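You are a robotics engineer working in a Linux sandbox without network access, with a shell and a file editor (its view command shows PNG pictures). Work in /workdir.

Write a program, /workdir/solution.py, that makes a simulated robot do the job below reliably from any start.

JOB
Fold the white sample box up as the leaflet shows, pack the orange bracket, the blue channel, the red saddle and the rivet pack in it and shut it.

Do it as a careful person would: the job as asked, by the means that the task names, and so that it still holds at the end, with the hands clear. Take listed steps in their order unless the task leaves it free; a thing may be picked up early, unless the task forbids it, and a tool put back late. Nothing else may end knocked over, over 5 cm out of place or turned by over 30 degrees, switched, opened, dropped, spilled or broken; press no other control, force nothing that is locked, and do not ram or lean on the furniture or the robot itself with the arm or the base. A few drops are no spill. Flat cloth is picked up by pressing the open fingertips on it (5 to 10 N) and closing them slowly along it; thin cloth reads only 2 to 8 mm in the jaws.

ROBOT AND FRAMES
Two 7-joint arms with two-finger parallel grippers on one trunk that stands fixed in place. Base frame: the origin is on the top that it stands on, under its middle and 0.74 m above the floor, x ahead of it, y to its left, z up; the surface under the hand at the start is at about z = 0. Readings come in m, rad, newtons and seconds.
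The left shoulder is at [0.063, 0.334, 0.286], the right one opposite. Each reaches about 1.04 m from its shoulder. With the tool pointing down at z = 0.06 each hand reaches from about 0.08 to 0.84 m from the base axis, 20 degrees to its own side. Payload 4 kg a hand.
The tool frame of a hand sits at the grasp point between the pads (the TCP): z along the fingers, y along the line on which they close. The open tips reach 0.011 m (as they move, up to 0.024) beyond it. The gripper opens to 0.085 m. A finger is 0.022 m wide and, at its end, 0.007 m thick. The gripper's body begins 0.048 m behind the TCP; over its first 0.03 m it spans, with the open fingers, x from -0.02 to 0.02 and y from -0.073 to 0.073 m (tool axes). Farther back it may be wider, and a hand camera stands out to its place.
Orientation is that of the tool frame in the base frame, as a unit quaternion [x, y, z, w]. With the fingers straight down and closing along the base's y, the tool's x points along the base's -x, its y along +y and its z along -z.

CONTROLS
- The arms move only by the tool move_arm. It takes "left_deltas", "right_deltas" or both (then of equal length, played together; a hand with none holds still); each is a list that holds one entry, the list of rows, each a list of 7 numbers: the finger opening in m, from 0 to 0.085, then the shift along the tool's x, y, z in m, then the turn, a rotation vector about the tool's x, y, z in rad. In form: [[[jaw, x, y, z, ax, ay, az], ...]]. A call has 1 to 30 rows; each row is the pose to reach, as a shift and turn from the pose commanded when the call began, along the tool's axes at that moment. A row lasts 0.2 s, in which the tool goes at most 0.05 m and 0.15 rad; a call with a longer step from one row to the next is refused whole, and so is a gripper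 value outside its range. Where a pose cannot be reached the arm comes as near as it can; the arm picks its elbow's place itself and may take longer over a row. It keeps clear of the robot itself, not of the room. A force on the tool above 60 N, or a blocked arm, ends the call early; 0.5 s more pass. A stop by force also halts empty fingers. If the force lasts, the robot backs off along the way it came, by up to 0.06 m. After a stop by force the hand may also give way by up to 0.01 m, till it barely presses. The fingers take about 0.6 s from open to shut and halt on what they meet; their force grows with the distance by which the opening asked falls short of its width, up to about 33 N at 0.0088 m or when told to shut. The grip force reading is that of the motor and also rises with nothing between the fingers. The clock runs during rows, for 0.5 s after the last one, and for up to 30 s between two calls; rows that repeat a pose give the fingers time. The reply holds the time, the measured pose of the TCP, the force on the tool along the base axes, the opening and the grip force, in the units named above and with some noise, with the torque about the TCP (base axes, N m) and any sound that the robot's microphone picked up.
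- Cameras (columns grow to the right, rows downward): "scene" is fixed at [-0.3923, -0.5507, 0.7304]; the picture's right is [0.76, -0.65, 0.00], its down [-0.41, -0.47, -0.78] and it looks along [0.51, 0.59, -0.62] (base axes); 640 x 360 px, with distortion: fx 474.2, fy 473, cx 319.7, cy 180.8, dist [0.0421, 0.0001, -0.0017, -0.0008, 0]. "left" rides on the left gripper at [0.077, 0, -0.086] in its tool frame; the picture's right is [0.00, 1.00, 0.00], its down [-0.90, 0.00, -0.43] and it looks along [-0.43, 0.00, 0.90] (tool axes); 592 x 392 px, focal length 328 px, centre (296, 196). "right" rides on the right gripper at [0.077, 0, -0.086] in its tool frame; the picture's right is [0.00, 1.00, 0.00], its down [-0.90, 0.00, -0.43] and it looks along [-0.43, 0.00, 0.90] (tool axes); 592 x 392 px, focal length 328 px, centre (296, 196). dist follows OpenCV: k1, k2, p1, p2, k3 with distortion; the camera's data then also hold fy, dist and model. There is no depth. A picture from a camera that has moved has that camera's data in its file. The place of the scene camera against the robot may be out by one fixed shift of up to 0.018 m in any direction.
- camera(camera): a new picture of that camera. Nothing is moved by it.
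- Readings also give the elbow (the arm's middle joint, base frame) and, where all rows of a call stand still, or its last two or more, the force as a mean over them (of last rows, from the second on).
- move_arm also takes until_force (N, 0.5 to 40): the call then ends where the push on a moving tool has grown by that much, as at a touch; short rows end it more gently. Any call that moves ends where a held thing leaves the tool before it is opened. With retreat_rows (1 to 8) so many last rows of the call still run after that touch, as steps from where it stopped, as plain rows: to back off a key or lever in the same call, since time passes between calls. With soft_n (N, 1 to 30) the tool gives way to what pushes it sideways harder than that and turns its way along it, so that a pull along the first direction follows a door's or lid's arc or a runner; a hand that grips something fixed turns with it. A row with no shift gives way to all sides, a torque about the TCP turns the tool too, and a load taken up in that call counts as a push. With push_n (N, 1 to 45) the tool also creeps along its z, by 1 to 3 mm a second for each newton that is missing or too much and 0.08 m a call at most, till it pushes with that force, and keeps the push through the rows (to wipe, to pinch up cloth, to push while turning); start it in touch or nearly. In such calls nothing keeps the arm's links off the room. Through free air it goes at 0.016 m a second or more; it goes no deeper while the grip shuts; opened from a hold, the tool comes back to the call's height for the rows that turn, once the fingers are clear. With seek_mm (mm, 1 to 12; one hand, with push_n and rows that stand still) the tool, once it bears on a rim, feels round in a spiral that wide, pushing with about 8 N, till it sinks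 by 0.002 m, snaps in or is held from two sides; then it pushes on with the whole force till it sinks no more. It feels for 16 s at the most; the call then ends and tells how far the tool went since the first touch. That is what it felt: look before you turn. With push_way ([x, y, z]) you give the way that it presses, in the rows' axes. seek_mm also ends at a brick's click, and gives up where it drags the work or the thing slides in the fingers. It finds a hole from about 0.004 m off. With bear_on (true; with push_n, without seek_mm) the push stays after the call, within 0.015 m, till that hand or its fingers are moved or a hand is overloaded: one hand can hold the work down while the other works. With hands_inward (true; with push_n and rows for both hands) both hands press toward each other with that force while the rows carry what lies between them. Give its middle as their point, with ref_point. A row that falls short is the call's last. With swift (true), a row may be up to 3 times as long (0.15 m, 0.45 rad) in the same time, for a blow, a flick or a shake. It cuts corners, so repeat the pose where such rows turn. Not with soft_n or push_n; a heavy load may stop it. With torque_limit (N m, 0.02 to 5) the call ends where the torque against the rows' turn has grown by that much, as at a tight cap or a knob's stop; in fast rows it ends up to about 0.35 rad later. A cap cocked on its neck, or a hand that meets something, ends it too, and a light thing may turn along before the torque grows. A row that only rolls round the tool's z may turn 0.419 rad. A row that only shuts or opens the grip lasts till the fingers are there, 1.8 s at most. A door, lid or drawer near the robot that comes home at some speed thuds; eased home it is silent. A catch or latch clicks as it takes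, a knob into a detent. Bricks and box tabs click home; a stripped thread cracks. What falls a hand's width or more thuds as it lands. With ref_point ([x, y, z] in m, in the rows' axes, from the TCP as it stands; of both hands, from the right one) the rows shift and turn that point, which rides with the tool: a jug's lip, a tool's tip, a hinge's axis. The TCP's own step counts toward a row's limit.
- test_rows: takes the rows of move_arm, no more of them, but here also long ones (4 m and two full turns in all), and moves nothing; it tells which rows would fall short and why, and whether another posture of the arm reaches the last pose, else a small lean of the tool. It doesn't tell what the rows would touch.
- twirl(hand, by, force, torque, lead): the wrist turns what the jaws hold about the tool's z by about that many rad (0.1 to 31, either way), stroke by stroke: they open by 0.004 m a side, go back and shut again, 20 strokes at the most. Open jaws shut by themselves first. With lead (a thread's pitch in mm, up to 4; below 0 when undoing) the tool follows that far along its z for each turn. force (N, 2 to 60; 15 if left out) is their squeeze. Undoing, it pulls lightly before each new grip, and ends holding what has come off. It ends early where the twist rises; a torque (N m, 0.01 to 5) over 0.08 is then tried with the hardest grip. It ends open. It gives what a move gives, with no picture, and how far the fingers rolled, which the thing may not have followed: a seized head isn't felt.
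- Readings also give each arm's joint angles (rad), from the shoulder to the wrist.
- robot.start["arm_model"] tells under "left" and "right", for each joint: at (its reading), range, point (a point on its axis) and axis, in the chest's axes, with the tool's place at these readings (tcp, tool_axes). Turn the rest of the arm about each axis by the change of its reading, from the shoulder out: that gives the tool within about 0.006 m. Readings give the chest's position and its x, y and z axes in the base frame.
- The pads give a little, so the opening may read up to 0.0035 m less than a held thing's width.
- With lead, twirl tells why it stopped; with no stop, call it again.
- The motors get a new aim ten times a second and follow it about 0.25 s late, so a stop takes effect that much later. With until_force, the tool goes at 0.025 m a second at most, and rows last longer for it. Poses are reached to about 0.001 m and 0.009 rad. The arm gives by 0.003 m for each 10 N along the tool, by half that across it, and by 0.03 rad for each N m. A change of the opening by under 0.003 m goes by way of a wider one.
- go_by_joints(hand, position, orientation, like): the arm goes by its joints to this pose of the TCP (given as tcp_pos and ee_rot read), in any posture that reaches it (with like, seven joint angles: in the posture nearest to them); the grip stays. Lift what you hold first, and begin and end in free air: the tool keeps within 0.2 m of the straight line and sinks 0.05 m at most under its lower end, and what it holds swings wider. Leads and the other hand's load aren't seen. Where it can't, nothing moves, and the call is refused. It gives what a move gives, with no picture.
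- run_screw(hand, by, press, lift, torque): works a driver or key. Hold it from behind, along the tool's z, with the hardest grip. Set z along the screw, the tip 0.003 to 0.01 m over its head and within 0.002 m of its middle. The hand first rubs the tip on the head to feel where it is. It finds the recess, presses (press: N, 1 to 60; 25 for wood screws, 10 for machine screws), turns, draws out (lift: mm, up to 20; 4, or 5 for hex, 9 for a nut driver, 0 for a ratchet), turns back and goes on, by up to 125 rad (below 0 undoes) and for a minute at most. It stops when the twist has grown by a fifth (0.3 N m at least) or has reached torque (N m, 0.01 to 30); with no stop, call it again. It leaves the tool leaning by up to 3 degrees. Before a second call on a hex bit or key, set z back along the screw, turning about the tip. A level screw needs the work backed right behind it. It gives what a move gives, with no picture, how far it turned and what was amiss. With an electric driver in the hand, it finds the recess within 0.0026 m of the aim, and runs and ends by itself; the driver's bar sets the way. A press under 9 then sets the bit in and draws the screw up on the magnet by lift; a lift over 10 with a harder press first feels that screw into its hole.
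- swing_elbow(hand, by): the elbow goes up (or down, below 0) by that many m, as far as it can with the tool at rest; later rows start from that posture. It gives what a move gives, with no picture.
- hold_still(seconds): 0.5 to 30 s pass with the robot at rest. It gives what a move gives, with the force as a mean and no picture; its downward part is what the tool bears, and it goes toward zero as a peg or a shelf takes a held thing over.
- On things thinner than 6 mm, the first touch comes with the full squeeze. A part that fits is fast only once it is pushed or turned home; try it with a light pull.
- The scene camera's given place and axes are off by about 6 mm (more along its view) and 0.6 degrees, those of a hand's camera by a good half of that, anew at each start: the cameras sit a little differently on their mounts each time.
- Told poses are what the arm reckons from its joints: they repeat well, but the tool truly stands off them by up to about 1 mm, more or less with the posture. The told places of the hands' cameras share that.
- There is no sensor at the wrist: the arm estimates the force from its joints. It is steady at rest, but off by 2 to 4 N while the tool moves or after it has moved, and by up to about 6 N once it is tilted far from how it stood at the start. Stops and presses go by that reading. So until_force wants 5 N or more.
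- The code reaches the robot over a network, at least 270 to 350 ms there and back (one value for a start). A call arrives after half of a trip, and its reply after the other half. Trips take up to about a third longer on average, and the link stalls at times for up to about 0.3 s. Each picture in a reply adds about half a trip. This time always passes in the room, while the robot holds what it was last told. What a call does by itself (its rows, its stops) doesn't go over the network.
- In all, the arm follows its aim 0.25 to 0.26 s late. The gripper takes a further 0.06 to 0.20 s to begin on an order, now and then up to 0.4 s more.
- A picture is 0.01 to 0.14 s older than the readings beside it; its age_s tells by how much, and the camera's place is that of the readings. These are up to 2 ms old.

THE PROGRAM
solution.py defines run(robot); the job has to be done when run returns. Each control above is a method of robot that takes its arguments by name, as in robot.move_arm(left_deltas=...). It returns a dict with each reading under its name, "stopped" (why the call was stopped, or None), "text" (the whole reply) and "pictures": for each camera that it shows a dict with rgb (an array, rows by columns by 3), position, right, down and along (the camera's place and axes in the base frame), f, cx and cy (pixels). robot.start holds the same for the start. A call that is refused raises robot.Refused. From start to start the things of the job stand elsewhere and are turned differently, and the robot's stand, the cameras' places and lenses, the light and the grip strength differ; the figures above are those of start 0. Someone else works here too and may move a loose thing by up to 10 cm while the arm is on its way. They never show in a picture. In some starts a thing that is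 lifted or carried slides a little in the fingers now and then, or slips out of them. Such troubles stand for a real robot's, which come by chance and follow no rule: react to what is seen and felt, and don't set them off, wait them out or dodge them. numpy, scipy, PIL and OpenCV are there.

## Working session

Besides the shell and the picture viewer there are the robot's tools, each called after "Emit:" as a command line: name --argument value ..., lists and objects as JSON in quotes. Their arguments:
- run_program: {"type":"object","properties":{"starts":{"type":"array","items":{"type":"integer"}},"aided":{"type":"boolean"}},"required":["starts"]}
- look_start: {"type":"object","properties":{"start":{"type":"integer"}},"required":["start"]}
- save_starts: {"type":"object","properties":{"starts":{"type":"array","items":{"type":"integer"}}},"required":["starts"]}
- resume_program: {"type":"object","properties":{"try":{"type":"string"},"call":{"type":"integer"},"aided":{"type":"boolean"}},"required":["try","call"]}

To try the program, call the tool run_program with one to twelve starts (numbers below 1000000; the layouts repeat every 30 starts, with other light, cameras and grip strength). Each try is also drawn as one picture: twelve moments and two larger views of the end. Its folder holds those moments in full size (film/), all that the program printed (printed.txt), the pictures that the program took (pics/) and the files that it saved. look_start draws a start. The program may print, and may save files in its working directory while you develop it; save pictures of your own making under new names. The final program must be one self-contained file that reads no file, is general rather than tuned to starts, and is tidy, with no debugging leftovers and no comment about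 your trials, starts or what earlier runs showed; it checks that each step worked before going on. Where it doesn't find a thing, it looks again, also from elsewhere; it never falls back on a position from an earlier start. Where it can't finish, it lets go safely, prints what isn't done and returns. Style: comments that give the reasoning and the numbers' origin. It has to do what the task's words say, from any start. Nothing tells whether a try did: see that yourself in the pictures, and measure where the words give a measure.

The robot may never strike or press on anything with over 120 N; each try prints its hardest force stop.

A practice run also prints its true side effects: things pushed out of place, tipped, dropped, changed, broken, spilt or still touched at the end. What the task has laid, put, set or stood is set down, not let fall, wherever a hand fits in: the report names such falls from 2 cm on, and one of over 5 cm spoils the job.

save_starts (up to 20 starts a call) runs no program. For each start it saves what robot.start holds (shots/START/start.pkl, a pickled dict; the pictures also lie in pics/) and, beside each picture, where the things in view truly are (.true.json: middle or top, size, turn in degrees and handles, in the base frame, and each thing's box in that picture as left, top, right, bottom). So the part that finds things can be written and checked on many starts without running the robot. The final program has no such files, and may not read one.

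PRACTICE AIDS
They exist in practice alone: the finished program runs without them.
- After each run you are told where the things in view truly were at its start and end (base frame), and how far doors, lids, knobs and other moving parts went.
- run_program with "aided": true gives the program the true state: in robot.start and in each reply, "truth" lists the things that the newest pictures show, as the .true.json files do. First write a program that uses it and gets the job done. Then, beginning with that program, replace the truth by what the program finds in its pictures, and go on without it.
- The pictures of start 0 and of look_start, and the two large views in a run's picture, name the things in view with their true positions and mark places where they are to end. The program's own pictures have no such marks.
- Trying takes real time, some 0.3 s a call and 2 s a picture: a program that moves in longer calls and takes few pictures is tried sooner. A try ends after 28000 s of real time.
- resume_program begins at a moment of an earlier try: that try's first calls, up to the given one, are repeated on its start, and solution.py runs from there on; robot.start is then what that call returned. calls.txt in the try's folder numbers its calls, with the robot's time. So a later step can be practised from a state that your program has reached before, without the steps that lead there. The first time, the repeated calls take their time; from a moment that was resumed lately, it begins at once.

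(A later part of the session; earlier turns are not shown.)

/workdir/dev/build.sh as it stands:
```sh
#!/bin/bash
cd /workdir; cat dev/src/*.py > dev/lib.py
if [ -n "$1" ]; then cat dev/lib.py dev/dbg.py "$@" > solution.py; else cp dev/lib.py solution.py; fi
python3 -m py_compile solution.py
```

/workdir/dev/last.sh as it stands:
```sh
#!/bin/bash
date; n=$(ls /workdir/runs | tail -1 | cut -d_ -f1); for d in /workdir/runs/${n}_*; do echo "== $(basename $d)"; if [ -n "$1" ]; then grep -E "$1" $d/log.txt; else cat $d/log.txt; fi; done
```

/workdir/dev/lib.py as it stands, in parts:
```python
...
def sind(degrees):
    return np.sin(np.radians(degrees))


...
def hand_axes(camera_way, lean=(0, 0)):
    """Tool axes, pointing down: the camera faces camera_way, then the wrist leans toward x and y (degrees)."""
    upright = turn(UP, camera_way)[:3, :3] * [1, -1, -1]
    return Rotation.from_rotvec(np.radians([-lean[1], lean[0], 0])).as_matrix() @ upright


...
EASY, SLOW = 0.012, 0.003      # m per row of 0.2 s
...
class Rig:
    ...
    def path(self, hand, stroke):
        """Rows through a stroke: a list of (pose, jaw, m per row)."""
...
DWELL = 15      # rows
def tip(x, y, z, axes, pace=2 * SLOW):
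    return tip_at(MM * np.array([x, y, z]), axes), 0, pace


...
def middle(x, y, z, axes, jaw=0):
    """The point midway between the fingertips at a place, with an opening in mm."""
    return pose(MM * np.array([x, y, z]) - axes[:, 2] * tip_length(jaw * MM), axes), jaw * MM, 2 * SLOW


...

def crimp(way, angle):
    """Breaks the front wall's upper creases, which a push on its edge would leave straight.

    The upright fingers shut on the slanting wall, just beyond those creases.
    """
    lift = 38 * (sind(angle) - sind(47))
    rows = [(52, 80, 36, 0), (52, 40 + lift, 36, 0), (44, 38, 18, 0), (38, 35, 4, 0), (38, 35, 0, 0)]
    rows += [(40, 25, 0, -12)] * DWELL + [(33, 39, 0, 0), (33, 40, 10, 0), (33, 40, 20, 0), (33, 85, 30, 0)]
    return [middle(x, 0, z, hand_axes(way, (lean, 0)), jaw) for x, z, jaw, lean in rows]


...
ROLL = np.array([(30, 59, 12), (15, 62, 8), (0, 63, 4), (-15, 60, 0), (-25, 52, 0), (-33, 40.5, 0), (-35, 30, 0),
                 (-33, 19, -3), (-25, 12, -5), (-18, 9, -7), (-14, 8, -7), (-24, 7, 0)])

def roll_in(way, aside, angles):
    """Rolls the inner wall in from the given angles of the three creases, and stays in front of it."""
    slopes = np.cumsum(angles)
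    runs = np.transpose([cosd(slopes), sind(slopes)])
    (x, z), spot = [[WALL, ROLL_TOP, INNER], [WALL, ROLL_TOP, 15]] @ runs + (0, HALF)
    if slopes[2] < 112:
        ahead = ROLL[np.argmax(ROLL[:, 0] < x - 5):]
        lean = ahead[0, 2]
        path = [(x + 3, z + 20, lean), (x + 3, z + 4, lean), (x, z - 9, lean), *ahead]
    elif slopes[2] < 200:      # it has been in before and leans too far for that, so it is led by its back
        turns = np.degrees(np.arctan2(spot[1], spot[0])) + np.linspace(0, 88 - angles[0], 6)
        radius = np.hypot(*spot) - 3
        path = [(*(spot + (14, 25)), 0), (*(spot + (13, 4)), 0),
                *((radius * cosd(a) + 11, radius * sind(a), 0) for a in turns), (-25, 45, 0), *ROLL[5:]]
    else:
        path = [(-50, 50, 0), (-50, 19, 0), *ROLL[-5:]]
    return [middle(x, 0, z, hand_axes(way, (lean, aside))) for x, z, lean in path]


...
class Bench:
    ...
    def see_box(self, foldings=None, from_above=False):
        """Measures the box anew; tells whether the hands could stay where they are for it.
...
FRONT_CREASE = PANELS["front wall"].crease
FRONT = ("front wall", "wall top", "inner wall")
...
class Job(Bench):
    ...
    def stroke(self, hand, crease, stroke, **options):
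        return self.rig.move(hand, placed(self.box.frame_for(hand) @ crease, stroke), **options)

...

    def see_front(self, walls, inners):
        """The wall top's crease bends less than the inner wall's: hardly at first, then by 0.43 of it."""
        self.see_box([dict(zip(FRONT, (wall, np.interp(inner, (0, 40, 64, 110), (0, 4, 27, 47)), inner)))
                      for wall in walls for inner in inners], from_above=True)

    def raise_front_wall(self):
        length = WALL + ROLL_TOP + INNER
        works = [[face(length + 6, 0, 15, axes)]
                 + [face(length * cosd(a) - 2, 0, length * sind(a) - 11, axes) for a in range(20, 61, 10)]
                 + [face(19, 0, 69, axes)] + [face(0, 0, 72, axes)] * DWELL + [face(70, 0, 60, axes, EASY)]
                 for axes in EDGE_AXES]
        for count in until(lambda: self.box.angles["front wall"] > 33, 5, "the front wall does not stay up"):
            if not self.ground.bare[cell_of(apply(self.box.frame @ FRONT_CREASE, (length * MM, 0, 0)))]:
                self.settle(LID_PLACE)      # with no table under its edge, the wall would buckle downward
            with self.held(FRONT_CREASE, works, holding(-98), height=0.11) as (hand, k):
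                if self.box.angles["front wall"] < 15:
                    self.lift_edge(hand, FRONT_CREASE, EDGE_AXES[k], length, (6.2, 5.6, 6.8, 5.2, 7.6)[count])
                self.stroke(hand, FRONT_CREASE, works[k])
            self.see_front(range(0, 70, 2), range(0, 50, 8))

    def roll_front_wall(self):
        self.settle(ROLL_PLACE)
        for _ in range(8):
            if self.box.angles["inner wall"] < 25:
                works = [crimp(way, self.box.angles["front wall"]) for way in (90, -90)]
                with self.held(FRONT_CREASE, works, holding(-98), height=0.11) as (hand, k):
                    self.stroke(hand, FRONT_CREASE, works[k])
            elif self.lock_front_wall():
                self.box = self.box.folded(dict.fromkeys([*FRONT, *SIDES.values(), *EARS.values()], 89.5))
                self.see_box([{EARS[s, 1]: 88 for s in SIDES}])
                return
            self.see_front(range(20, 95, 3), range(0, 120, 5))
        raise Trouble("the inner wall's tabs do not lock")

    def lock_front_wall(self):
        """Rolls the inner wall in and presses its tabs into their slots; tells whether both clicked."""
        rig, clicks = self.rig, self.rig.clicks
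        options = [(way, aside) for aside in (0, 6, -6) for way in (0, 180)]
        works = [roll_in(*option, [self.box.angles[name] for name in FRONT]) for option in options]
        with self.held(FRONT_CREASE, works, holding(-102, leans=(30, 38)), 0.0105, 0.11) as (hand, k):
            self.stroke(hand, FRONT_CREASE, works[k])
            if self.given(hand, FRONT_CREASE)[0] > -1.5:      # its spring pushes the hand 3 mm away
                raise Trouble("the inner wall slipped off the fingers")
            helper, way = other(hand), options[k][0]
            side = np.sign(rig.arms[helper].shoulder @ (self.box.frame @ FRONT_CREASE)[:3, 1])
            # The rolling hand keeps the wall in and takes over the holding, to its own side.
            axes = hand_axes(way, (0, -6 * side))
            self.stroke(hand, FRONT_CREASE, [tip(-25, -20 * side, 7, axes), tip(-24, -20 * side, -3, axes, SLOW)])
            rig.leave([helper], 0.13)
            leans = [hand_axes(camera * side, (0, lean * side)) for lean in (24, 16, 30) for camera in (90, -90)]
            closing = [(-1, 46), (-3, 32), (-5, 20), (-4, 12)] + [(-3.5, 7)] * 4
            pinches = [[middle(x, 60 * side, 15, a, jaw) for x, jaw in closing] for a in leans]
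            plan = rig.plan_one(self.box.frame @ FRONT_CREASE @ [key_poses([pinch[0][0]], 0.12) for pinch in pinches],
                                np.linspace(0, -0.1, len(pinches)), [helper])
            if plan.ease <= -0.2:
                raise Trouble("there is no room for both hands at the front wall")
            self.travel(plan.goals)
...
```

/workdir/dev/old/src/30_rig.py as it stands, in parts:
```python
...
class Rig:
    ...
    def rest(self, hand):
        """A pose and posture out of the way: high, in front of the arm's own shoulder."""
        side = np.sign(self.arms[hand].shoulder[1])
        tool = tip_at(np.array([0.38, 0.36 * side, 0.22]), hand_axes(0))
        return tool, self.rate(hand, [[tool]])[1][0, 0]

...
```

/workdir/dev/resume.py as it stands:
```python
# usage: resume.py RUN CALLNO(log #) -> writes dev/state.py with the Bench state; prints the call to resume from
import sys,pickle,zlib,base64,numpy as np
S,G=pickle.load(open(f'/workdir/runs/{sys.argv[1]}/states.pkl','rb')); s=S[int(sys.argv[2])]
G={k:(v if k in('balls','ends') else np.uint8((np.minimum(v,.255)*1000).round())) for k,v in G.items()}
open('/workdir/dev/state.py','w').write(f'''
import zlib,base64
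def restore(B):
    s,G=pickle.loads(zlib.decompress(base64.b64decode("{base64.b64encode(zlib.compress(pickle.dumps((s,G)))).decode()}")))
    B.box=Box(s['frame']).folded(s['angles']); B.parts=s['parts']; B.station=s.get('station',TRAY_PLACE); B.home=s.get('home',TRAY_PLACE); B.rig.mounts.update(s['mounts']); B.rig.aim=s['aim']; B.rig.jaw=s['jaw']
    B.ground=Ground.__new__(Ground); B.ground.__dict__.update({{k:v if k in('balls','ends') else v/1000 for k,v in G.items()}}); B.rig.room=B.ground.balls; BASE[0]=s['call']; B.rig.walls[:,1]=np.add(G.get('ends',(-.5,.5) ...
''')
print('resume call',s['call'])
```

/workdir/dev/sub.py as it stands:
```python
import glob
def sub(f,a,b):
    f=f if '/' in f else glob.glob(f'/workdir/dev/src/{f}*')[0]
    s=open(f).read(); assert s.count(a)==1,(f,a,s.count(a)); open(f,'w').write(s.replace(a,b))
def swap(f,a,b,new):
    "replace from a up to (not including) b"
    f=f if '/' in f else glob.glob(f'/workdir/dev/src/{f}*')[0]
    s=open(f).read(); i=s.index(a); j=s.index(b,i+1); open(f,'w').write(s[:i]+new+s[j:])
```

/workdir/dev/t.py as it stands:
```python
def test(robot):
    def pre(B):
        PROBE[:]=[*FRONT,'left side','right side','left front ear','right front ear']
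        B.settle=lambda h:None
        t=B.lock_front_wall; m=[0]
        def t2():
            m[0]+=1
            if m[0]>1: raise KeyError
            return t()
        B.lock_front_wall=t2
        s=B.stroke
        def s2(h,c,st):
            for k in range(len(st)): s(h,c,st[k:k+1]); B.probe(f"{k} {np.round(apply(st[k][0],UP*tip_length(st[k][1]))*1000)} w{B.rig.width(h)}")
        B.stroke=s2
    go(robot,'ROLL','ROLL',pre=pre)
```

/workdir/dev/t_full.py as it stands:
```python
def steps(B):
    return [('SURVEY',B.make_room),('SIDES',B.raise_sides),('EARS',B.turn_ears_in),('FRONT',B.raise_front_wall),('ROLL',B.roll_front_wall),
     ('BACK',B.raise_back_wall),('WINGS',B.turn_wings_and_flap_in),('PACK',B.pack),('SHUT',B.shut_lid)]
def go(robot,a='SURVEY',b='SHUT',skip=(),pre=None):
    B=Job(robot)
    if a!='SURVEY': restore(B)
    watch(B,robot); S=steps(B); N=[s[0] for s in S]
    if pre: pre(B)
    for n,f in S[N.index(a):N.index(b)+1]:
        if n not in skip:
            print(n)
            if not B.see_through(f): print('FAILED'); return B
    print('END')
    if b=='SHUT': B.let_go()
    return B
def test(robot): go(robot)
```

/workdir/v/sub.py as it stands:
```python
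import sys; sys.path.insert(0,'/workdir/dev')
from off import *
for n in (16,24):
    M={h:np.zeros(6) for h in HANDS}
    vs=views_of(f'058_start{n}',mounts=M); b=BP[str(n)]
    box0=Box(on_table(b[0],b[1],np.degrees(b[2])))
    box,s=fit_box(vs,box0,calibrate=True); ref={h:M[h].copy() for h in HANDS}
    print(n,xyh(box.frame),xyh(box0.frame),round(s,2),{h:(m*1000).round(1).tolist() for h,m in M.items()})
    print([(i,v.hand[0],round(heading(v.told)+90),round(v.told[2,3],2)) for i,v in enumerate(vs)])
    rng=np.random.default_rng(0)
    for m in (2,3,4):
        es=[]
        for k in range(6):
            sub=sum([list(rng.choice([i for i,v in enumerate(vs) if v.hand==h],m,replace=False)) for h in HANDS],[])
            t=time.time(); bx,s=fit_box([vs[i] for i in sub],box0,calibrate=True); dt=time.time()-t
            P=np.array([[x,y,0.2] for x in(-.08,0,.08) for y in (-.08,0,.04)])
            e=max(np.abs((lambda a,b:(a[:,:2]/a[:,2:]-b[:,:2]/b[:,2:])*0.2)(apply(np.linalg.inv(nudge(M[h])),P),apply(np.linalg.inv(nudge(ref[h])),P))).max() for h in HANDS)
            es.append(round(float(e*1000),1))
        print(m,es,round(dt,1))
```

Emit:
resume_program --try "082_start45" --call 427 --aided true

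```text
start 45: the program ran to its end; ended at 1404 s after 103 calls; force stops 0; side effects: none; picture: runs/083_start45/film.png
truly, at the start (base frame, m): white sample box middle [0.101, -0.171, 0.002], turned 157.0 degrees; orange bracket middle [0.415, 0.139, 0.014], turned 71.0 degrees; blue channel middle [0.202, 0.243, 0.012], turned 100.0 degrees; red saddle middle [0.176, -0.368, 0.012], turned -13.0 degrees; rivet pack middle [0.211, 0.147, 0.012], turned 24.0 degrees; leaflet middle [0.452, -0.193, 0.133], turned -76.0 degrees; duct tape middle [0.54, 0.37, 0.024], turned -90.0 degrees; white sample box left front ear middle [0.239, -0.142, 0.002], turned to 0.0 degrees (shut 90.0, open 0.0); white sample box left side middle [0.209, -0.216, 0.002], turned to 0.0 degrees (shut 90.0, open 0.0); white sample box inner wall middle [0.149, -0.056, 0.002], turned to 0.0 degrees (shut 90.0, open 0.0); white sample box wall top middle [0.141, -0.077, 0.002], turned to -0.0 degrees (shut 90.0, open 0.0)
truly, at the end (base frame, m): white sample box middle [0.256, 0.137, 0.002], turned 86.0 degrees; orange bracket middle [0.415, 0.139, 0.014], turned 71.0 degrees; white sample box inside top [0.254, 0.137, 0.003], turned 86.0 degrees; blue channel middle [0.244, 0.324, 0.012], turned 101.0 degrees; red saddle middle [0.214, -0.38, 0.012], turned -13.0 degrees; rivet pack middle [0.372, 0.291, 0.012], turned 24.0 degrees; white sample box inner wall middle [0.349, 0.131, 0.036], turned to 92.7 degrees (shut 90.0, open 0.0); white sample box left front ear middle [0.306, 0.057, 0.025], turned to 90.5 degrees (shut 90.0, open 0.0); white sample box right front ear middle [0.318, 0.208, 0.024], turned to 87.3 degrees (shut 90.0, open 0.0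); white sample box left back ear middle [0.196, 0.063, 0.024], turned to 92.3 degrees (shut 90.0, open 0.0); white sample box wall top middle [0.354, 0.13, 0.017], turned to 1.9 degrees (shut 90.0, open 0.0); white sample box left side middle [0.249, 0.037, 0.021], turned to 80.4 degrees (shut 90.0, open 0.0); white sample box front wall middle [0.333, 0.132, 0.009], turned to 21.6 degrees (shut 90.0, open 0.0); white sample box right back ear middle [0.203, 0.218, 0.024], turned to 85.0 degrees (shut 90.0, open 0.0); leaflet middle [0.459, -0.196, 0.133], turned -78.0 degrees; white sample box right side middle [0.262, 0.236, 0.021], turned to 81.8 degrees (shut 90.0, open 0.0)
truly, parts that move: white sample box left front ear turns from 90 (shut) to 0 (open) degrees: 0 at the start, -38.1 to 158.6 on the way, 90.5 at the end; white sample box left side turns from 90 (shut) to 0 (open) degrees: 0 at the start, -0.1 to 149.6 on the way, 80.4 at the end; white sample box inner wall turns from 90 (shut) to 0 (open) degrees: 0 at the start, -1 to 155 on the way, 92.7 at the end; white sample box wall top turns from 90 (shut) to 0 (open) degrees: -0 at the start, -1.4 to 14.1 on the way, 1.9 at the end; white sample box front wall turns from 90 (shut) to 0 (open) degrees: -0 at the start, -0 to 90.7 on the way, 21.6 at the end; white sample box right front ear turns from 90 (shut) to 0 (open) degrees: 0 at the start, -19.3 to 154.6 on the way, 87.3 at the end; white sample box right side turns from 90 (shut) to 0 (open) degrees: 0 at the start, 0 to 143.3 on the way, 81.8 at the end; white sample box back wall turns from 90 (shut) to 0 (open) degrees: -0 at the start, -0.1 to 0.3 on the way, -0 at the end
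```

```bash
cd /workdir; dev/last.sh | sed 's/  */ /g; s/\.0\([],]\)/\1/g' | cut -c1-190 | head -50
```

```text
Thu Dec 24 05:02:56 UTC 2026
== 083_start45
ROLL
 plan l ease 0.36 w0 h3
#433 t1297 box 248,136,180 s0.91 e+2.3-0.1-0.1 FW=37/41 WT=4/1 IW=37/38 LS=84/84 RS=82/0 LB=93/92 LF=90/90 RB=84/0 RF=88/88
 press r 0.0105 [-2.9, -5.8, 21.2]
 (436) 0 [47. 0. 85.] w0.0 FW=41 WT=1 IW=37 LS=84 RS=82 LF=90 [-4, -3, 1] l e[0.2,0.3,-0.1] F[-1,-2,1] r e[-0.4,-0.7,10.7] F[3,5,21]
 (439) 1 [47. 0. 69.] w0.0 FW=41 WT=1 IW=37 LS=84 LF=90 RF=88 [-4, -3, 1] l e[-0,0.1,0] F[0,-1,3] r e[-0.5,-1.1,10.7] F[3,4,21]
 (442) 2 [44. 0. 56.] w0.0 FW=25 WT=6 IW=61 LS=84 LF=90 RF=88 [-4, -3, 1] l e[-1.9,0.3,2] F[-3,-1,9] r e[-0.5,-1.2,10.4] F[2,5,21]
 (445) 3 [30. 0. 59.] w0.0 FW=31 WT=9 IW=72 LS=84 LF=90 RF=88 [-4, -4, 1] l e[-1.2,0.1,1.6] F[-4,-1,6] r e[-0.4,-1.3,10.4] F[2,5,21]
 (448) 4 [15. 0. 62.] w0.0 FW=44 WT=9 IW=76 LS=84 LF=90 RF=88 [-4, -4, 1] l e[-0.2,0.1,1.5] F[-4,0,4] r e[-0.4,-1.4,10.4] F[2,5,21]
 (451) 5 [ 0. 0. 63.] w0.0 FW=57 WT=9 IW=76 LS=84 LF=90 RF=88 [-4, -4, 1] l e[-0.4,0.1,1.3] F[-4,-1,2] r e[-0.5,-1.5,10.4] F[2,5,20]
 (454) 6 [-15. 0. 60.] w0.0 FW=71 WT=9 IW=76 LS=84 LF=90 RF=88 [-4, -4, 1] l e[-0.1,0.1,0.7] F[-4,-1,3] r e[-0.5,-1.6,10.4] F[2,4,20]
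 (457) 7 [-25. 0. 52.] w0.0 FW=80 WT=10 IW=82 LS=84 LF=90 RF=88 [-4, -4, 1] l e[-0.2,0.2,0.9] F[-3,-2,5] r e[-0.5,-1.6,10.4] F[2,3,20]
 (460) 8 [-33. 0. 40.] w0.0 FW=90 WT=10 IW=93 LS=84 LF=90 RF=90 [-4, -4, 1] l e[0.2,0,1.3] F[-2,-2,5] r e[-0.5,-1.6,10.4] F[2,3,20]
 (463) 9 [-35. 0. 30.] w0.0 FW=91 WT=11 IW=110 LS=84 LF=91 RF=91 [-4, -4, 1] l e[0.1,0.2,1.2] F[-2,-1,6] r e[-0.5,-1.7,10.4] F[2,3,20]
 (466) 10 [-33. 0. 19.] w0.0 FW=88 WT=9 IW=118 LS=84 LF=90 RF=89 [-4, -4, 1] l e[1.1,0.2,3.1] F[0,-2,11] r e[-0.5,-1.7,10.4] F[2,4,20]
 (469) 11 [-25. 0. 12.] w0.0 FW=90 WT=8 IW=126 LS=84 LF=90 RF=89 [-6, -4, 1] l e[5.2,-1.7,-0.5] F[8,0,2] r e[-2.5,-2.4,10.6] F[0,2,19]
 (472) 12 [-18. 0. 9.] w0.0 FW=90 WT=12 IW=129 LS=85 LF=90 RF=90 [-9, -5, 1] l e[6.5,-1.8,-1.1] F[11,0,2] r e[-5,-2.8,10.7] F[-4,0,19]
 (475) 13 [-14. 0. 8.] w0.0 FW=90 WT=14 IW=130 LS=85 LF=90 RF=90 [-11, -5, 1] l e[7.4,-1.8,-1.3] F[13,1,3] r e[-6.3,-2.9,10.6] F[-6,0,18]
 (478) 14 [-24. 0. 7.] w0.0 FW=88 WT=7 IW=126 LS=86 LF=89 RF=89 [-11, -5, 1] l e[2.4,-0.7,0.3] F[2,0,3] r e[-6.6,-2.9,10.5] F[-6,-1,18]
 (481) 0 [-25. 20. 8.] w0.0 FW=52 WT=1 IW=76 RS=82 LF=88 RF=88 [-10, -5, 1] l e[0.4,0.3,-0.3] F[-1,-1,1] r e[-6.3,-3,10.5] F[-6,-1,18]
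 (484) 1 [-24. 20. -2.] w0.0 FW=52 WT=1 IW=76 RS=82 LF=88 RF=88 [-10, -5, 1] l e[0.3,-0.5,4.5] F[1,-3,18] r e[-5.8,-3,10.5] F[-6,-1,18]
 (489) 0 [ -1. -92. 71.] w0.0464 FW=52 WT=1 IW=76 LS=84 RS=82 LF=88 RF=88 [-10, -5, 2] l e[0.2,-0.3,4.5] F[1,-3,19] r e[-0.7,0.2,-0.9] F[1,0,-1]
 (492) 1 [ -1. -60. 15.] w0.0476 FW=6 WT=9 IW=155 LS=82 RS=82 LF=88 RF=87 [-10, -6, 2] l e[0.8,-1.8,4.7] F[0,-4,18] r e[-3.2,1.9,2.6] F[-4,3,4]
 (495) 2 [ -3. -60. 15.] w0.0328 FW=11 WT=14 IW=155 LS=82 RS=82 LF=88 RF=87 [-10, -6, 2] l e[0.8,-1.8,4.7] F[0,-4,18] r e[-3.8,-0.1,2.9] F[-3,0,4]
 (498) 3 [ -5. -60. 15.] w0.0197 FW=15 WT=6 IW=155 LS=82 RS=82 LF=96 RF=87 [-10, -6, 2] l e[0.8,-1.7,4.7] F[1,-4,18] r e[0.1,-0.4,0.9] F[0,-1,0]
 (501) 4 [ -4. -60. 15.] w0.0119 FW=19 WT=7 IW=154 LS=81 RS=82 LF=106 RF=87 [-10, -6, 2] l e[0.7,-1.6,4.7] F[0,-4,18] r e[-0.7,0.2,1] F[-1,-3,-1]
 (504) 5 [ -4. -60. 15.] w0.0081 FW=17 WT=7 IW=154 LS=80 RS=82 LF=100 RF=87 [-10, -6, 2] l e[0.8,-1.3,4.7] F[1,-4,18] r e[-2.9,0.6,1] F[-4,-3,1]
 (507) 6 [ -4. -60. 15.] w0.0081 FW=17 WT=7 IW=154 LS=80 RS=82 LF=100 RF=87 [-10, -6, 2] l e[0.8,-1.3,4.7] F[1,-4,18] r e[-2.8,0.6,1] F[-4,-2,1]
 (510) 7 [ -4. -60. 15.] w0.0081 FW=17 WT=7 IW=154 LS=80 RS=82 LF=100 RF=87 [-10, -6, 2] l e[1,-1.1,4.8] F[1,-4,18] r e[-2.8,0.7,1] F[-4,-2,1]
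 (513) 8 [ -4. -60. 15.] w0.0081 FW=17 WT=7 IW=154 LS=80 RS=82 LF=100 RF=87 [-10, -6, 2] l e[1,-1.1,4.8] F[1,-4,18] r e[-2.7,0.8,1] F[-3,-2,0]
Broke off a try: the fingers have missed the double wall
 [517 move_arm] stopped in row 2 (right hand): the held thing left the tool; the commanded pose is now the measured one
Trouble: stopped in row 2 (right hand): the held thing left the tool; the commanded pose is now the measured one
#530 t1403 box 255,136,176 s0.76 e+0.9+1.2-0.2 FW=37/22 IW=37/93 LS=84/80 RS=82/82 RB=84/85
Traceback (most recent call last):
 File "solution.py",line 1934,in run
 File "solution.py",line 2042,in test
 File "solution.py",line 2023,in go
 File "solution.py",line 1870,in see_through
 File "solution.py",line 1696,in roll_front_wall
 File "solution.py",line 2035,in t2
KeyError
```

```bash
cd /workdir; cat > /tmp/e.py <<'E'
import sys; sys.path.insert(0,'/workdir/dev')
from sub import *
swap('50','def crimp(','''    return [middle(x, 0, z, hand_axes(way, (lean, 0)), jaw)''','''def crimp(way, angle):
    """Breaks the wall top's crease: the upright fingers shut on the slanting wall, just beyond it.

    A push on the wall's edge would leave both upper creases straight. And if the inner wall's
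    crease broke first, that wall could jam on the ears while the wall top still stands upright.
    """
    lift = 32 * (sind(angle) - sind(47))
    rows = [(50, 80, 42, 0), (50, 35 + lift, 42, 0), (39, 33, 19, 0), (32, 30, 4, 0), (32, 30, 0, 0)]
    rows += [(33, 23, 0, -12)] * DWELL + [(29, 31, 0, 0), (31, 32, 10, 0), (33, 34, 20, 0), (33, 85, 30, 0)]
''')
swap('60','    def see_front(','    def raise_front_wall','''    def see_front(self, walls, bends):
        """The upper creases share their bend: the wall top's takes the first 40 degrees, and little of the rest."""
        self.see_box([dict(zip(FRONT, (wall, top, bend - top))) for wall in walls for bend in bends
                      for top in [np.interp(bend, (0, 40, 160), (0, 36, 60))]], from_above=True)

''')
sub('60','''            if self.box.angles["inner wall"] < 25:''','''            if self.box.angles["wall top"] + self.box.angles["inner wall"] < 25:''')
sub('60','range(20, 95, 3), range(0, 120, 5))','range(20, 95, 3), range(0, 160, 6))')
E
python3 /tmp/e.py; python3 dev/resume.py 082_start45 385; sed -i 's/        B.settle=lambda h:None//; s/for k in range(len(st)): s(h,c,st\[k:k+1\]); B.probe/for k in range(len(st)):\n                s(h,c,st[k:k+1])\n                if k==0 or not np.allclose(st[k][0],st[k-1][0]): B.probe/' dev/t.py; dev/build.sh dev/state.py dev/t_full.py dev/t.py
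```

```text
resume call 383
```

Emit:
resume_program --try "082_start45" --call 383 --aided true

```text
start 45: the program ran to its end; ended at 1429 s after 189 calls; force stops 0; side effects: none; picture: runs/084_start45/film.png
truly, at the start (base frame, m): white sample box middle [0.101, -0.171, 0.002], turned 157.0 degrees; orange bracket middle [0.415, 0.139, 0.014], turned 71.0 degrees; blue channel middle [0.202, 0.243, 0.012], turned 100.0 degrees; red saddle middle [0.176, -0.368, 0.012], turned -13.0 degrees; rivet pack middle [0.211, 0.147, 0.012], turned 24.0 degrees; leaflet middle [0.452, -0.193, 0.133], turned -76.0 degrees; duct tape middle [0.54, 0.37, 0.024], turned -90.0 degrees; white sample box left front ear middle [0.239, -0.142, 0.002], turned to 0.0 degrees (shut 90.0, open 0.0); white sample box left side middle [0.209, -0.216, 0.002], turned to 0.0 degrees (shut 90.0, open 0.0); white sample box inner wall middle [0.149, -0.056, 0.002], turned to 0.0 degrees (shut 90.0, open 0.0); white sample box wall top middle [0.141, -0.077, 0.002], turned to -0.0 degrees (shut 90.0, open 0.0)
truly, at the end (base frame, m): white sample box middle [0.25, 0.14, 0.002], turned 90.0 degrees; orange bracket middle [0.415, 0.139, 0.014], turned 71.0 degrees; white sample box inside top [0.249, 0.14, 0.003], turned 90.0 degrees; blue channel middle [0.244, 0.324, 0.012], turned 101.0 degrees; red saddle middle [0.214, -0.38, 0.012], turned -13.0 degrees; rivet pack middle [0.372, 0.291, 0.012], turned 23.0 degrees; white sample box wall top middle [0.307, 0.14, 0.041], turned to 86.8 degrees (shut 90.0, open 0.0); white sample box inner wall middle [0.303, 0.14, 0.022], turned to 92.1 degrees (shut 90.0, open 0.0); white sample box front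 wall middle [0.31, 0.14, 0.021], turned to 89.2 degrees (shut 90.0, open 0.0); white sample box left front ear middle [0.307, 0.067, 0.021], turned to 89.5 degrees (shut 90.0, open 0.0); white sample box left side middle [0.251, 0.043, 0.021], turned to 88.9 degrees (shut 90.0, open 0.0); white sample box right side middle [0.25, 0.236, 0.021], turned to 88.9 degrees (shut 90.0, open 0.0); white sample box right back ear middle [0.193, 0.214, 0.021], turned to 85.0 degrees (shut 90.0, open 0.0); white sample box left back ear middle [0.196, 0.065, 0.021], turned to 92.2 degrees (shut 90.0, open 0.0); white sample box back wall middle [0.172, 0.139, 0.002], turned to -0.1 degrees (shut 90.0, open 0.0); white sample box lid middle [0.098, 0.139, 0.002], turned to 0.1 degrees (shut 90.0, open 0.0)
truly, parts that move: white sample box left front ear turns from 90 (shut) to 0 (open) degrees: 0 at the start, -38.1 to 158.6 on the way, 89.5 at the end; white sample box left side turns from 90 (shut) to 0 (open) degrees: 0 at the start, -0.1 to 149.6 on the way, 88.9 at the end; white sample box inner wall turns from 90 (shut) to 0 (open) degrees: 0 at the start, -1 to 124.6 on the way, 92.1 at the end; white sample box wall top turns from 90 (shut) to 0 (open) degrees: -0 at the start, -1.4 to 88.9 on the way, 86.8 at the end; white sample box front wall turns from 90 (shut) to 0 (open) degrees: -0 at the start, -0 to 90.7 on the way, 89.2 at the end; white sample box right front ear turns from 90 (shut) to 0 (open) degrees: 0 at the start, -19.3 to 154.6 on the way, 89.5 at the end; white sample box right side turns from 90 (shut) to 0 (open) degrees: 0 at the start, 0 to 143.3 on the way, 88.9 at the end; white sample box back wall turns from 90 (shut) to 0 (open) degrees: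 -0 at the start, -0.7 to 0.2 on the way, -0.1 at the end
```

```bash
cd /workdir; dev/last.sh | sed 's/  */ /g; s/\.0\([],]\)/\1/g; s/ [LR][SF]=[0-9]*//g' | cut -c1-170 | head -60
```

```text
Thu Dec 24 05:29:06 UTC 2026
== 084_start45
ROLL
#389 t1176 box 191,56,-180 s0.89 e-0.1+0.2+0.1 FW=47/46/0/82 LB=93/92/90 RB=84/85/88
 (392) 0 [50. 0. 80.] w0.042 FW=46 WT=1 IW=1 [-0, -0, 1] l e[0.4,0,-0.2] F[-1,0,1] r e[-0,-0.2,9.9] F[0,2,23]
 (395) 1 [50. 0. 35.] w0.042 FW=46 WT=1 IW=1 [-0, -0, 1] l e[-0.6,0.6,-0.3] F[-1,-1,1] r e[-0,-0.3,9.9] F[0,2,22]
 (398) 2 [39. 0. 33.] w0.0209 FW=45 WT=5 IW=6 [-0, -0, 1] l e[-4.1,0.7,3.3] F[-5,-2,6] r e[-0,-0.4,9.9] F[0,2,22]
 (401) 3 [32. 0. 30.] w0.0043 FW=42 WT=16 IW=31 [-0, -1, 1] l e[-0.4,1.4,3] F[-1,1,7] r e[-0,-0.4,9.9] F[-1,2,22]
 (404) 4 [32. 0. 30.] w0.0032 FW=42 WT=16 IW=31 [-0, -1, 1] l e[-0.8,1.2,2.1] F[-1,0,6] r e[0.1,-0.4,10] F[-1,2,22]
 (407) 5 [33. 0. 23.] w0.0032 FW=32 WT=19 IW=50 [-0, -1, 1] l e[-4.4,1.1,3.8] F[-8,1,13] r e[0.1,-0.4,10] F[-1,2,22]
 (424) 20 [29. 0. 31.] w0.0029 FW=43 WT=12 IW=35 [1, -1, 1] l e[-2.9,1.1,1.8] F[-5,-1,5] r e[0.3,-0.8,10] F[0,2,22]
 (427) 21 [31. 0. 32.] w0.0099 FW=45 WT=9 IW=30 [1, -1, 1] l e[-0.3,0.7,-0.5] F[-1,-1,2] r e[0.3,-0.8,10] F[0,2,21]
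 (430) 22 [33. 0. 34.] w0.02 FW=45 WT=8 IW=28 [1, -1, 1] l e[0.2,-0,-0.1] F[0,0,1] r e[0.3,-0.9,10] F[0,2,21]
 (433) 23 [33. 0. 85.] w0.0299 FW=45 WT=8 IW=28 [1, -1, 1] l e[-0.4,0.3,-0.4] F[-1,-2,0] r e[0.3,-0.9,10] F[0,1,21]
#445 t1249 box 189,57,180 s0.94 e+0.2+0.4+0.0 FW=42/45 WT=36/8 IW=-1/28/84
#448 t1275 riv 371,259,27 e[-1,0] 3 
 [453 move_arm] stopped in row 13 (left hand): the force on the tool changed by as much as was asked; the commanded pose now lies on the row's line,as far along as the to
#457 t1293 riv 371,290,-156 e[-1,-1] 1 
#461 t1299 box 189,57,180 s0.95 e+0.7+0.0-0.5
#469 t1314 box 251,135,180 s0.98 e+0.7+0.4-0.1
 plan l ease 0.36 w0 h3
#475 t1330 box 251,136,180 s0.98 e+1.1-0.4-0.1
 press r 0.0105 [-2.1, -5.7, 21.4]
 (478) 0 [41. 0. 90.] w0.0 FW=45 WT=8 IW=28 [-1, -2, 1] l e[0.1,-0.2,0.3] F[-2,-1,2] r e[-0.1,-0.3,10.5] F[2,5,21]
 (481) 1 [41. 0. 74.] w0.0 FW=45 WT=8 IW=28 [-2, -2, 1] l e[-0.3,-0,-0.3] F[-1,-1,3] r e[-0.2,-0.7,10.5] F[1,4,21]
 (484) 2 [38. 0. 61.] w0.0 FW=32 WT=14 IW=43 [-2, -2, 1] l e[-2.8,0.1,2.7] F[-6,-1,9] r e[-0.3,-1.1,10.5] F[1,3,21]
 (487) 3 [30. 0. 59.] w0.0 FW=30 WT=18 IW=57 [-2, -2, 1] l e[-1.4,-0,3.1] F[-7,-2,8] r e[-0.3,-1.1,10.5] F[2,4,20]
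 (490) 4 [15. 0. 62.] w0.0 FW=40 WT=18 IW=65 [-2, -2, 1] l e[-1,0.1,2] F[-6,0,5] r e[-0.3,-1.2,10.5] F[2,3,20]
 (493) 5 [ 0. 0. 63.] w0.0 FW=53 WT=17 IW=68 [-2, -2, 1] l e[0.1,-0.1,1.3] F[-4,1,3] r e[-0.3,-1.3,10.5] F[2,3,21]
 (496) 6 [-15. 0. 60.] w0.0 FW=67 WT=17 IW=71 [-2, -2, 1] l e[0.1,0.2,1] F[-5,1,4] r e[-0.3,-1.3,10.5] F[2,3,21]
 (499) 7 [-25. 0. 52.] w0.0 FW=75 WT=17 IW=78 [-2, -2, 1] l e[0.2,0.3,0.9] F[-4,0,6] r e[-0.3,-1.4,10.5] F[2,3,20]
 (502) 8 [-33. 0. 40.] w0.0 FW=85 WT=18 IW=91 [-2, -2, 1] l e[0.3,0.2,1.4] F[-3,-1,6] r e[-0.4,-1.5,10.5] F[2,3,20]
 (505) 9 [-35. 0. 30.] w0.0 FW=90 WT=18 IW=106 [-2, -2, 1] l e[0.2,0.2,1.5] F[-2,-1,6] r e[-0.4,-1.5,10.5] F[2,2,20]
 (508) 10 [-33. 0. 19.] w0.0 FW=89 WT=23 IW=116 [-2, -3, 1] l e[1.5,0.1,3.8] F[0,-2,12] r e[-0.4,-1.6,10.5] F[2,2,20]
 (511) 11 [-25. 0. 12.] w0.0 FW=90 WT=35 IW=118 [-2, -3, 1] l e[5.5,-0.2,4.8] F[9,0,17] r e[-0.7,-1.5,10.2] F[1,2,20]
 (514) 12 [-18. 0. 9.] w0.0 FW=91 WT=43 IW=123 [-3, -3, 1] l e[4.5,-0.2,1.7] F[7,1,7] r e[-1.2,-1.9,10.4] F[0,1,19]
 (517) 13 [-14. 0. 8.] w0.0 FW=91 WT=50 IW=123 [-3, -3, 1] l e[4.6,-0.5,0.9] F[8,0,6] r e[-1.5,-2,10.4] F[0,1,19]
 (520) 14 [-24. 0. 7.] w0.0 FW=90 WT=41 IW=119 [-3, -3, 1] l e[1.8,-1.1,0.2] F[1,-1,2] r e[-1.6,-2.1,10.4] F[-1,0,19]
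 (523) 0 [-25. 20. 8.] w0.0 FW=89 WT=35 IW=118 [-3, -4, 1] l e[3.7,0.5,-0.8] F[3,3,0] r e[-2,-2.6,10.3] F[-1,0,18]
 (526) 1 [-24. 20. -2.] w0.0 FW=90 WT=37 IW=121 [-4, -4, 1] l e[1.7,0,4.7] F[3,0,18] r e[-2.2,-2.7,10.3] F[-1,0,17]
 plan r ease 0.52 w0 hNone
 (531) 0 [ -1. -85. 70.] w0.0464 FW=90 WT=38 IW=121 [-4, -4, 2] l e[1.4,0,4.7] F[2,0,17] r e[-0,0.4,0] F[0,2,-1]
 (534) 1 [ -1. -60. 15.] w0.0464 FW=90 WT=38 IW=121 [-4, -4, 2] l e[1.3,0,4.7] F[2,0,18] r e[-0.3,0.8,-0.2] F[0,1,-2]
 (537) 2 [ -3. -60. 15.] w0.0325 FW=90 WT=38 IW=121 [-4, -4, 2] l e[1.2,0,4.7] F[2,0,18] r e[-0.6,0.1,-0.2] F[0,1,-2]
 (540) 3 [ -5. -60. 15.] w0.0209 FW=90 WT=38 IW=121 [-4, -4, 2] l e[1,0,4.7] F[2,-1,18] r e[-0.7,0.8,0.1] F[-2,1,-2]
 (543) 4 [ -4. -60. 15.] w0.0165 FW=91 WT=41 IW=124 [-4, -4, 2] l e[1,-0.1,4.7] F[2,-1,18] r e[-1.3,0.5,0] F[-2,2,-2]
 (546) 5 [ -4. -60. 15.] w0.0128 FW=91 WT=49 IW=123 [-4, -4, 2] l e[1.1,-0.1,4.7] F[2,0,18] r e[-2.5,0.7,0.1] F[-4,1,-2]
 (552) 0 [-27. 20. 13.] w0.0 FW=91 WT=53 IW=122 [-0, -3, 2] l e[0.3,-0.2,0] F[-1,0,0] r e[-0.1,0.3,0] F[0,1,-2]
 (555) 1 [-30. 22. 54.] w0.0 FW=91 WT=54 IW=122 [-0, -3, 2] l e[-0.1,0.4,0.2] F[-2,1,0] r e[-0.3,0.4,0] F[0,1,-2]
 (558) 2 [-10. 22. 54.] w0.0 FW=91 WT=54 IW=121 [-0, -3, 2] l e[0.1,-0,-0.2] F[1,0,2] r e[-0.2,0.5,0] F[1,1,-2]
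 (561) 3 [-10. 22. 41.] w0.0 FW=91 WT=56 IW=121 [-0, -3, 2] l e[-0.2,0.1,4] F[0,-2,16] r e[-0.4,0.5,-0.1] F[0,1,-2]
 [564 move_arm] heard: click,click
 (564) 0 [-10. 22. 28.] w0.0 FW=90 WT=88 IW=92 [-0, -3, 2] l e[0.4,0.3,13.4] F[4,-4,45] r e[-1.3,0.6,0] F[-2,1,-1]
#572 t1428 box 251,140,-180 s0.93 e-1.0-0.8-0.1 FW=90/89 WT=90/87 IW=90/92/89/89 LB=87/92/90
END
```

```bash
cd /workdir; cat > /tmp/e.py <<'E'
import sys; sys.path.insert(0,'/workdir/dev')
from sub import *
swap('50','    lift = 32 *','''    return [middle(x, 0, z, hand_axes(way, (lean, 0)), jaw)''','''    lift = 32 * (sind(angle) - sind(47))
    rows = [(47, 80, 46, 0), (47, 30 + lift, 46, 0), (33, 28, 19, 0), (27, 26, 4, 0), (27, 26, 0, 0)]
    rows += [(31, 19, 0, -12)] * DWELL + [(28, 28, 0, 0), (31, 31, 10, 0), (33, 34, 20, 0), (33, 85, 30, 0)]
''')
E
python3 /tmp/e.py; sed -i 's/if k==0 or not np.allclose(st\[k\]\[0\],st\[k-1\]\[0\])/if (k in (2,3,5,22) if len(st)>20 else k>0 and (len(st)-k)%2==1 if len(st)>12 else k==len(st)-1)/' dev/t.py; dev/build.sh dev/state.py dev/t_full.py dev/t.py
```

```text
(no output)
```

Emit:
resume_program --try "082_start45" --call 383 --aided true

```text
start 45: the program ran to its end; ended at 1316 s after 94 calls; force stops 0; side effects: none; picture: runs/085_start45/film.png
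truly, at the start (base frame, m): white sample box middle [0.101, -0.171, 0.002], turned 157.0 degrees; orange bracket middle [0.415, 0.139, 0.014], turned 71.0 degrees; blue channel middle [0.202, 0.243, 0.012], turned 100.0 degrees; red saddle middle [0.176, -0.368, 0.012], turned -13.0 degrees; rivet pack middle [0.211, 0.147, 0.012], turned 24.0 degrees; leaflet middle [0.452, -0.193, 0.133], turned -76.0 degrees; duct tape middle [0.54, 0.37, 0.024], turned -90.0 degrees; white sample box left front ear middle [0.239, -0.142, 0.002], turned to 0.0 degrees (shut 90.0, open 0.0); white sample box left side middle [0.209, -0.216, 0.002], turned to 0.0 degrees (shut 90.0, open 0.0); white sample box inner wall middle [0.149, -0.056, 0.002], turned to 0.0 degrees (shut 90.0, open 0.0); white sample box wall top middle [0.141, -0.077, 0.002], turned to -0.0 degrees (shut 90.0, open 0.0)
truly, at the end (base frame, m): white sample box middle [0.188, 0.06, 0.002], turned 90.0 degrees; orange bracket middle [0.415, 0.139, 0.014], turned 71.0 degrees; white sample box inside top [0.187, 0.06, 0.003], turned 90.0 degrees; blue channel middle [0.244, 0.324, 0.012], turned 101.0 degrees; red saddle middle [0.214, -0.38, 0.012], turned -13.0 degrees; rivet pack middle [0.372, 0.259, 0.012], turned 24.0 degrees; white sample box inner wall middle [0.256, 0.06, 0.049], turned to 45.0 degrees (shut 90.0, open 0.0); white sample box wall top middle [0.272, 0.06, 0.035], turned to 50.8 degrees (shut 90.0, open 0.0); white sample box right front ear middle [0.245, 0.135, 0.024], turned to 87.6 degrees (shut 90.0, open 0.0); white sample box front wall middle [0.26, 0.06, 0.016], turned to 49.4 degrees (shut 90.0, open 0.0); white sample box right side middle [0.188, 0.159, 0.021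], turned to 81.8 degrees (shut 90.0, open 0.0); leaflet middle [0.452, -0.193, 0.133], turned -76.0 degrees; white sample box left front ear middle [0.245, -0.015, 0.023], turned to 88.3 degrees (shut 90.0, open 0.0); white sample box left side middle [0.188, -0.039, 0.021], turned to 83.8 degrees (shut 90.0, open 0.0); white sample box right back ear middle [0.131, 0.137, 0.024], turned to 85.0 degrees (shut 90.0, open 0.0); white sample box left back ear middle [0.134, -0.017, 0.023], turned to 92.3 degrees (shut 90.0, open 0.0)
truly, parts that move: white sample box left front ear turns from 90 (shut) to 0 (open) degrees: 0 at the start, 0 to 97.8 on the way, 88.3 at the end; white sample box left side turns from 90 (shut) to 0 (open) degrees: 0 at the start, 0 to 91.4 on the way, 83.8 at the end; white sample box inner wall turns from 90 (shut) to 0 (open) degrees: 0 at the start, 0 to 81.6 on the way, 45 at the end; white sample box wall top turns from 90 (shut) to 0 (open) degrees: -0 at the start, -0 to 91.4 on the way, 50.8 at the end; white sample box left back ear turns from 90 (shut) to 0 (open) degrees: 92.4 at the start, 92.3 to 92.4 on the way, 92.3 at the end; white sample box front wall turns from 90 (shut) to 0 (open) degrees: 45.5 at the start, 31.3 to 91 on the way, 49.4 at the end; white sample box back wall turns from 90 (shut) to 0 (open) degrees: 0.1 at the start, 0 to 0.2 on the way, 0.1 at the end; white sample box left lid wing turns from 90 (shut) to 0 (open) degrees: 0.1 at the start, 0.1 to 0.1 on the way, 0.1 at the end
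```

```bash
cd /workdir; dev/last.sh | sed 's/  */ /g; s/\.0\([],]\)/\1/g; s/ [LR][SF]=[0-9]*//g' | cut -c1-150 | head -60
```

```text
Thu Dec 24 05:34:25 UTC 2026
== 085_start45
ROLL
 plan l ease 0.59 w1 h22
#389 t1176 box 190,56,-180 s0.90 e+0.1+0.1+0.0 FW=47/46/84/82 LB=93/92/90 RB=84/85/88
 (394) 2 [33. 0. 28.] w0.0191 FW=51 WT=8 IW=6 [-1, 0, 1] l e[-0.5,0.9,2.5] F[-3,-1,6] r e[-0,-0.3,9.9] F[-1,2,22]
 (397) 3 [27. 0. 26.] w0.0067 FW=48 WT=25 IW=14 [-1, 0, 1] l e[-0.6,0.2,3.2] F[-2,-3,9] r e[-0,-0.3,9.9] F[-1,1,22]
 (401) 5 [31. 0. 19.] w0.0032 FW=34 WT=64 IW=4 [-1, -1, 1] l e[-1.9,0.3,4] F[-4,-4,12] r e[-0,-0.4,9.9] F[-1,1,22]
 (420) 22 [33. 0. 34.] w0.02 FW=45 WT=38 IW=1 [0, -1, 1] l e[0.3,0.1,-0.1] F[0,-1,0] r e[0.1,-0.9,10] F[-1,1,21]
#433 t1237 box 189,57,180 s0.94 e+0.3+0.3-0.1 FW=45/45 WT=32/38 IW=8/1
 plan l ease 0.42 w0 h7
#438 t1265 box 189,58,180 s0.95 e+0.5-0.1-0.0
 (442) 1 [36. 0. 76.] w0.0 FW=45 WT=38 IW=1 [-0, -0, 1] l e[0.3,-0.4,-0.1] F[-3,-1,1] r e[0,-0.1,10.4] F[2,2,23]
 (446) 3 [15. 0. 62.] w0.0 FW=36 WT=72 IW=8 [-0, -0, 1] l e[-0.2,-0.1,2] F[-5,-2,5] r e[-0.1,-0.2,10.4] F[2,1,23]
 (450) 5 [-15. 0. 60.] w0.0 FW=60 WT=78 IW=8 [-1, -0, 1] l e[0,0.3,1.2] F[-3,-1,5] r e[-0.1,-0.2,10.4] F[2,2,23]
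 (454) 7 [-33. 0. 40.] w0.0 FW=77 WT=91 IW=12 [-1, -0, 1] l e[0.1,0.1,1.9] F[-3,-1,7] r e[-0.2,-0.3,10.4] F[2,2,23]
 (458) 9 [-33. 0. 19.] w0.0 FW=91 WT=57 IW=80 [-1, -0, 1] l e[1,0.2,10.3] F[4,-3,29] r e[-0.2,-0.3,10.4] F[1,2,23]
 (462) 11 [-18. 0. 9.] w0.0 FW=88 WT=83 IW=81 [-2, -0, 1] l e[5.4,-0.1,2] F[12,-2,10] r e[-1.2,-0.6,10.4] F[-1,2,23]
 (466) 13 [-24. 0. 7.] w0.0 FW=88 WT=83 IW=79 [-4, -0, 1] l e[0.7,-0.4,0.5] F[1,-1,4] r e[-3.1,-0.6,10.3] F[-3,0,23]
Broke off a try: the inner wall slipped off the fingers
#477 t1315 box 188,60,-180 s0.91 e-0.0-0.1+0.0 FW=45/49 WT=50/51 IW=50/45/88
Traceback (most recent call last):
 File "solution.py",line 1935,in run
 File "solution.py",line 2045,in test
 File "solution.py",line 2024,in go
 File "solution.py",line 1871,in see_through
 File "solution.py",line 1697,in roll_front_wall
 File "solution.py",line 2036,in t2
KeyError
```

```bash
cd /workdir; cat > /tmp/e.py <<'E'
import sys; sys.path.insert(0,'/workdir/dev')
from sub import *
swap('60','    def see_front(','    def raise_front_wall','''    def see_front(self, walls, bends):
        """Of the upper creases' bend, the wall top's usually has about 0.3."""
        self.see_box([dict(zip(FRONT, (wall, 0.3 * bend, 0.7 * bend))) for wall in walls for bend in bends],
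                     from_above=True)

''')
sub('50','(-14, 8, -7), (-24, 7, 0)])','(-14, 8, -7)])')
sub('50','creases, and stays in front of it."""','creases, and stays against it."""')
sub('60','''[0] > -1.5:      # its spring pushes the hand 3 mm away''','''[0] > -1.5:      # it pushes the hand about 5 mm away''')
sub('60','''            self.stroke(hand, FRONT_CREASE, [tip(-25, -20 * side, 7, axes), tip(-24, -20 * side, -3, axes, SLOW)])
''','''            self.stroke(hand, FRONT_CREASE, [tip(-23, 0, 7, hand_axes(way)), tip(-24, -20 * side, 7, axes),
                                             tip(-24, -20 * side, -3, axes, SLOW)])
''')
E
python3 /tmp/e.py; sed -i 's/(k in (2,3,5,22) if len(st)>20 else k>0 and (len(st)-k)%2==1 if len(st)>12 else k==len(st)-1)/(k in (22,) if len(st)>20 else k>7 if len(st)>11 else k==len(st)-1)/' dev/t.py; dev/build.sh dev/state.py dev/t_full.py dev/t.py
```

```text
(no output)
```

Emit:
resume_program --try "082_start45" --call 383 --aided true

```text
start 45: the program ran to its end; ended at 1394 s after 132 calls; force stops 0; side effects: none; picture: runs/086_start45/film.png
truly, at the start (base frame, m): white sample box middle [0.101, -0.171, 0.002], turned 157.0 degrees; orange bracket middle [0.415, 0.139, 0.014], turned 71.0 degrees; blue channel middle [0.202, 0.243, 0.012], turned 100.0 degrees; red saddle middle [0.176, -0.368, 0.012], turned -13.0 degrees; rivet pack middle [0.211, 0.147, 0.012], turned 24.0 degrees; leaflet middle [0.452, -0.193, 0.133], turned -76.0 degrees; duct tape middle [0.54, 0.37, 0.024], turned -90.0 degrees; white sample box left front ear middle [0.239, -0.142, 0.002], turned to 0.0 degrees (shut 90.0, open 0.0); white sample box left side middle [0.209, -0.216, 0.002], turned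 to 0.0 degrees (shut 90.0, open 0.0); white sample box inner wall middle [0.149, -0.056, 0.002], turned to 0.0 degrees (shut 90.0, open 0.0); white sample box wall top middle [0.141, -0.077, 0.002], turned to -0.0 degrees (shut 90.0, open 0.0)
truly, at the end (base frame, m): white sample box middle [0.27, 0.138, 0.002], turned 90.0 degrees; orange bracket middle [0.415, 0.139, 0.014], turned 71.0 degrees; white sample box inside top [0.268, 0.138, 0.003], turned 90.0 degrees; blue channel middle [0.244, 0.324, 0.012], turned 101.0 degrees; red saddle middle [0.214, -0.38, 0.012], turned -13.0 degrees; rivet pack middle [0.372, 0.323, 0.012], turned 23.0 degrees; white sample box wall top middle [0.326, 0.138, 0.041], turned to 88.6 degrees (shut 90.0, open 0.0); white sample box inner wall middle [0.322, 0.138, 0.022], turned to 90.4 degrees (shut 90.0, open 0.0); white sample box front wall middle [0.329, 0.138, 0.021], turned to 89.2 degrees (shut 90.0, open 0.0); white sample box left side middle [0.27, 0.041, 0.021], turned to 89.0 degrees (shut 90.0, open 0.0); white sample box right side middle [0.27, 0.235, 0.021], turned to 89.0 degrees (shut 90.0, open 0.0); white sample box right back ear middle [0.212, 0.213, 0.021], turned to 85.0 degrees (shut 90.0, open 0.0); white sample box left back ear middle [0.215, 0.064, 0.021], turned to 92.3 degrees (shut 90.0, open 0.0); white sample box back wall middle [0.191, 0.138, 0.002], turned to 0.0 degrees (shut 90.0, open 0.0); leaflet middle [0.467, -0.192, 0.133], turned -80.0 degrees; white sample box lid middle [0.118, 0.138, 0.002], turned to 0.0 degrees (shut 90.0, open 0.0)
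truly, parts that move: white sample box left front ear turns from 90 (shut) to 0 (open) degrees: 0 at the start, 0 to 99.3 on the way, 89.5 at the end; white sample box left side turns from 90 (shut) to 0 (open) degrees: 0 at the start, 0 to 91.9 on the way, 89 at the end; white sample box inner wall turns from 90 (shut) to 0 (open) degrees: 0 at the start, 0 to 109.6 on the way, 90.4 at the end; white sample box wall top turns from 90 (shut) to 0 (open) degrees: -0 at the start, -0 to 92.1 on the way, 88.6 at the end; white sample box left back ear turns from 90 (shut) to 0 (open) degrees: 92.4 at the start, 92.3 to 92.4 on the way, 92.3 at the end; white sample box front wall turns from 90 (shut) to 0 (open) degrees: 45.5 at the start, 31.5 to 91.2 on the way, 89.2 at the end; white sample box back wall turns from 90 (shut) to 0 (open) degrees: 0.1 at the start, -0.2 to 0.2 on the way, 0 at the end; white sample box left lid wing turns from 90 (shut) to 0 (open) degrees: 0.1 at the start, 0.1 to 0.1 on the way, 0.1 at the end
```

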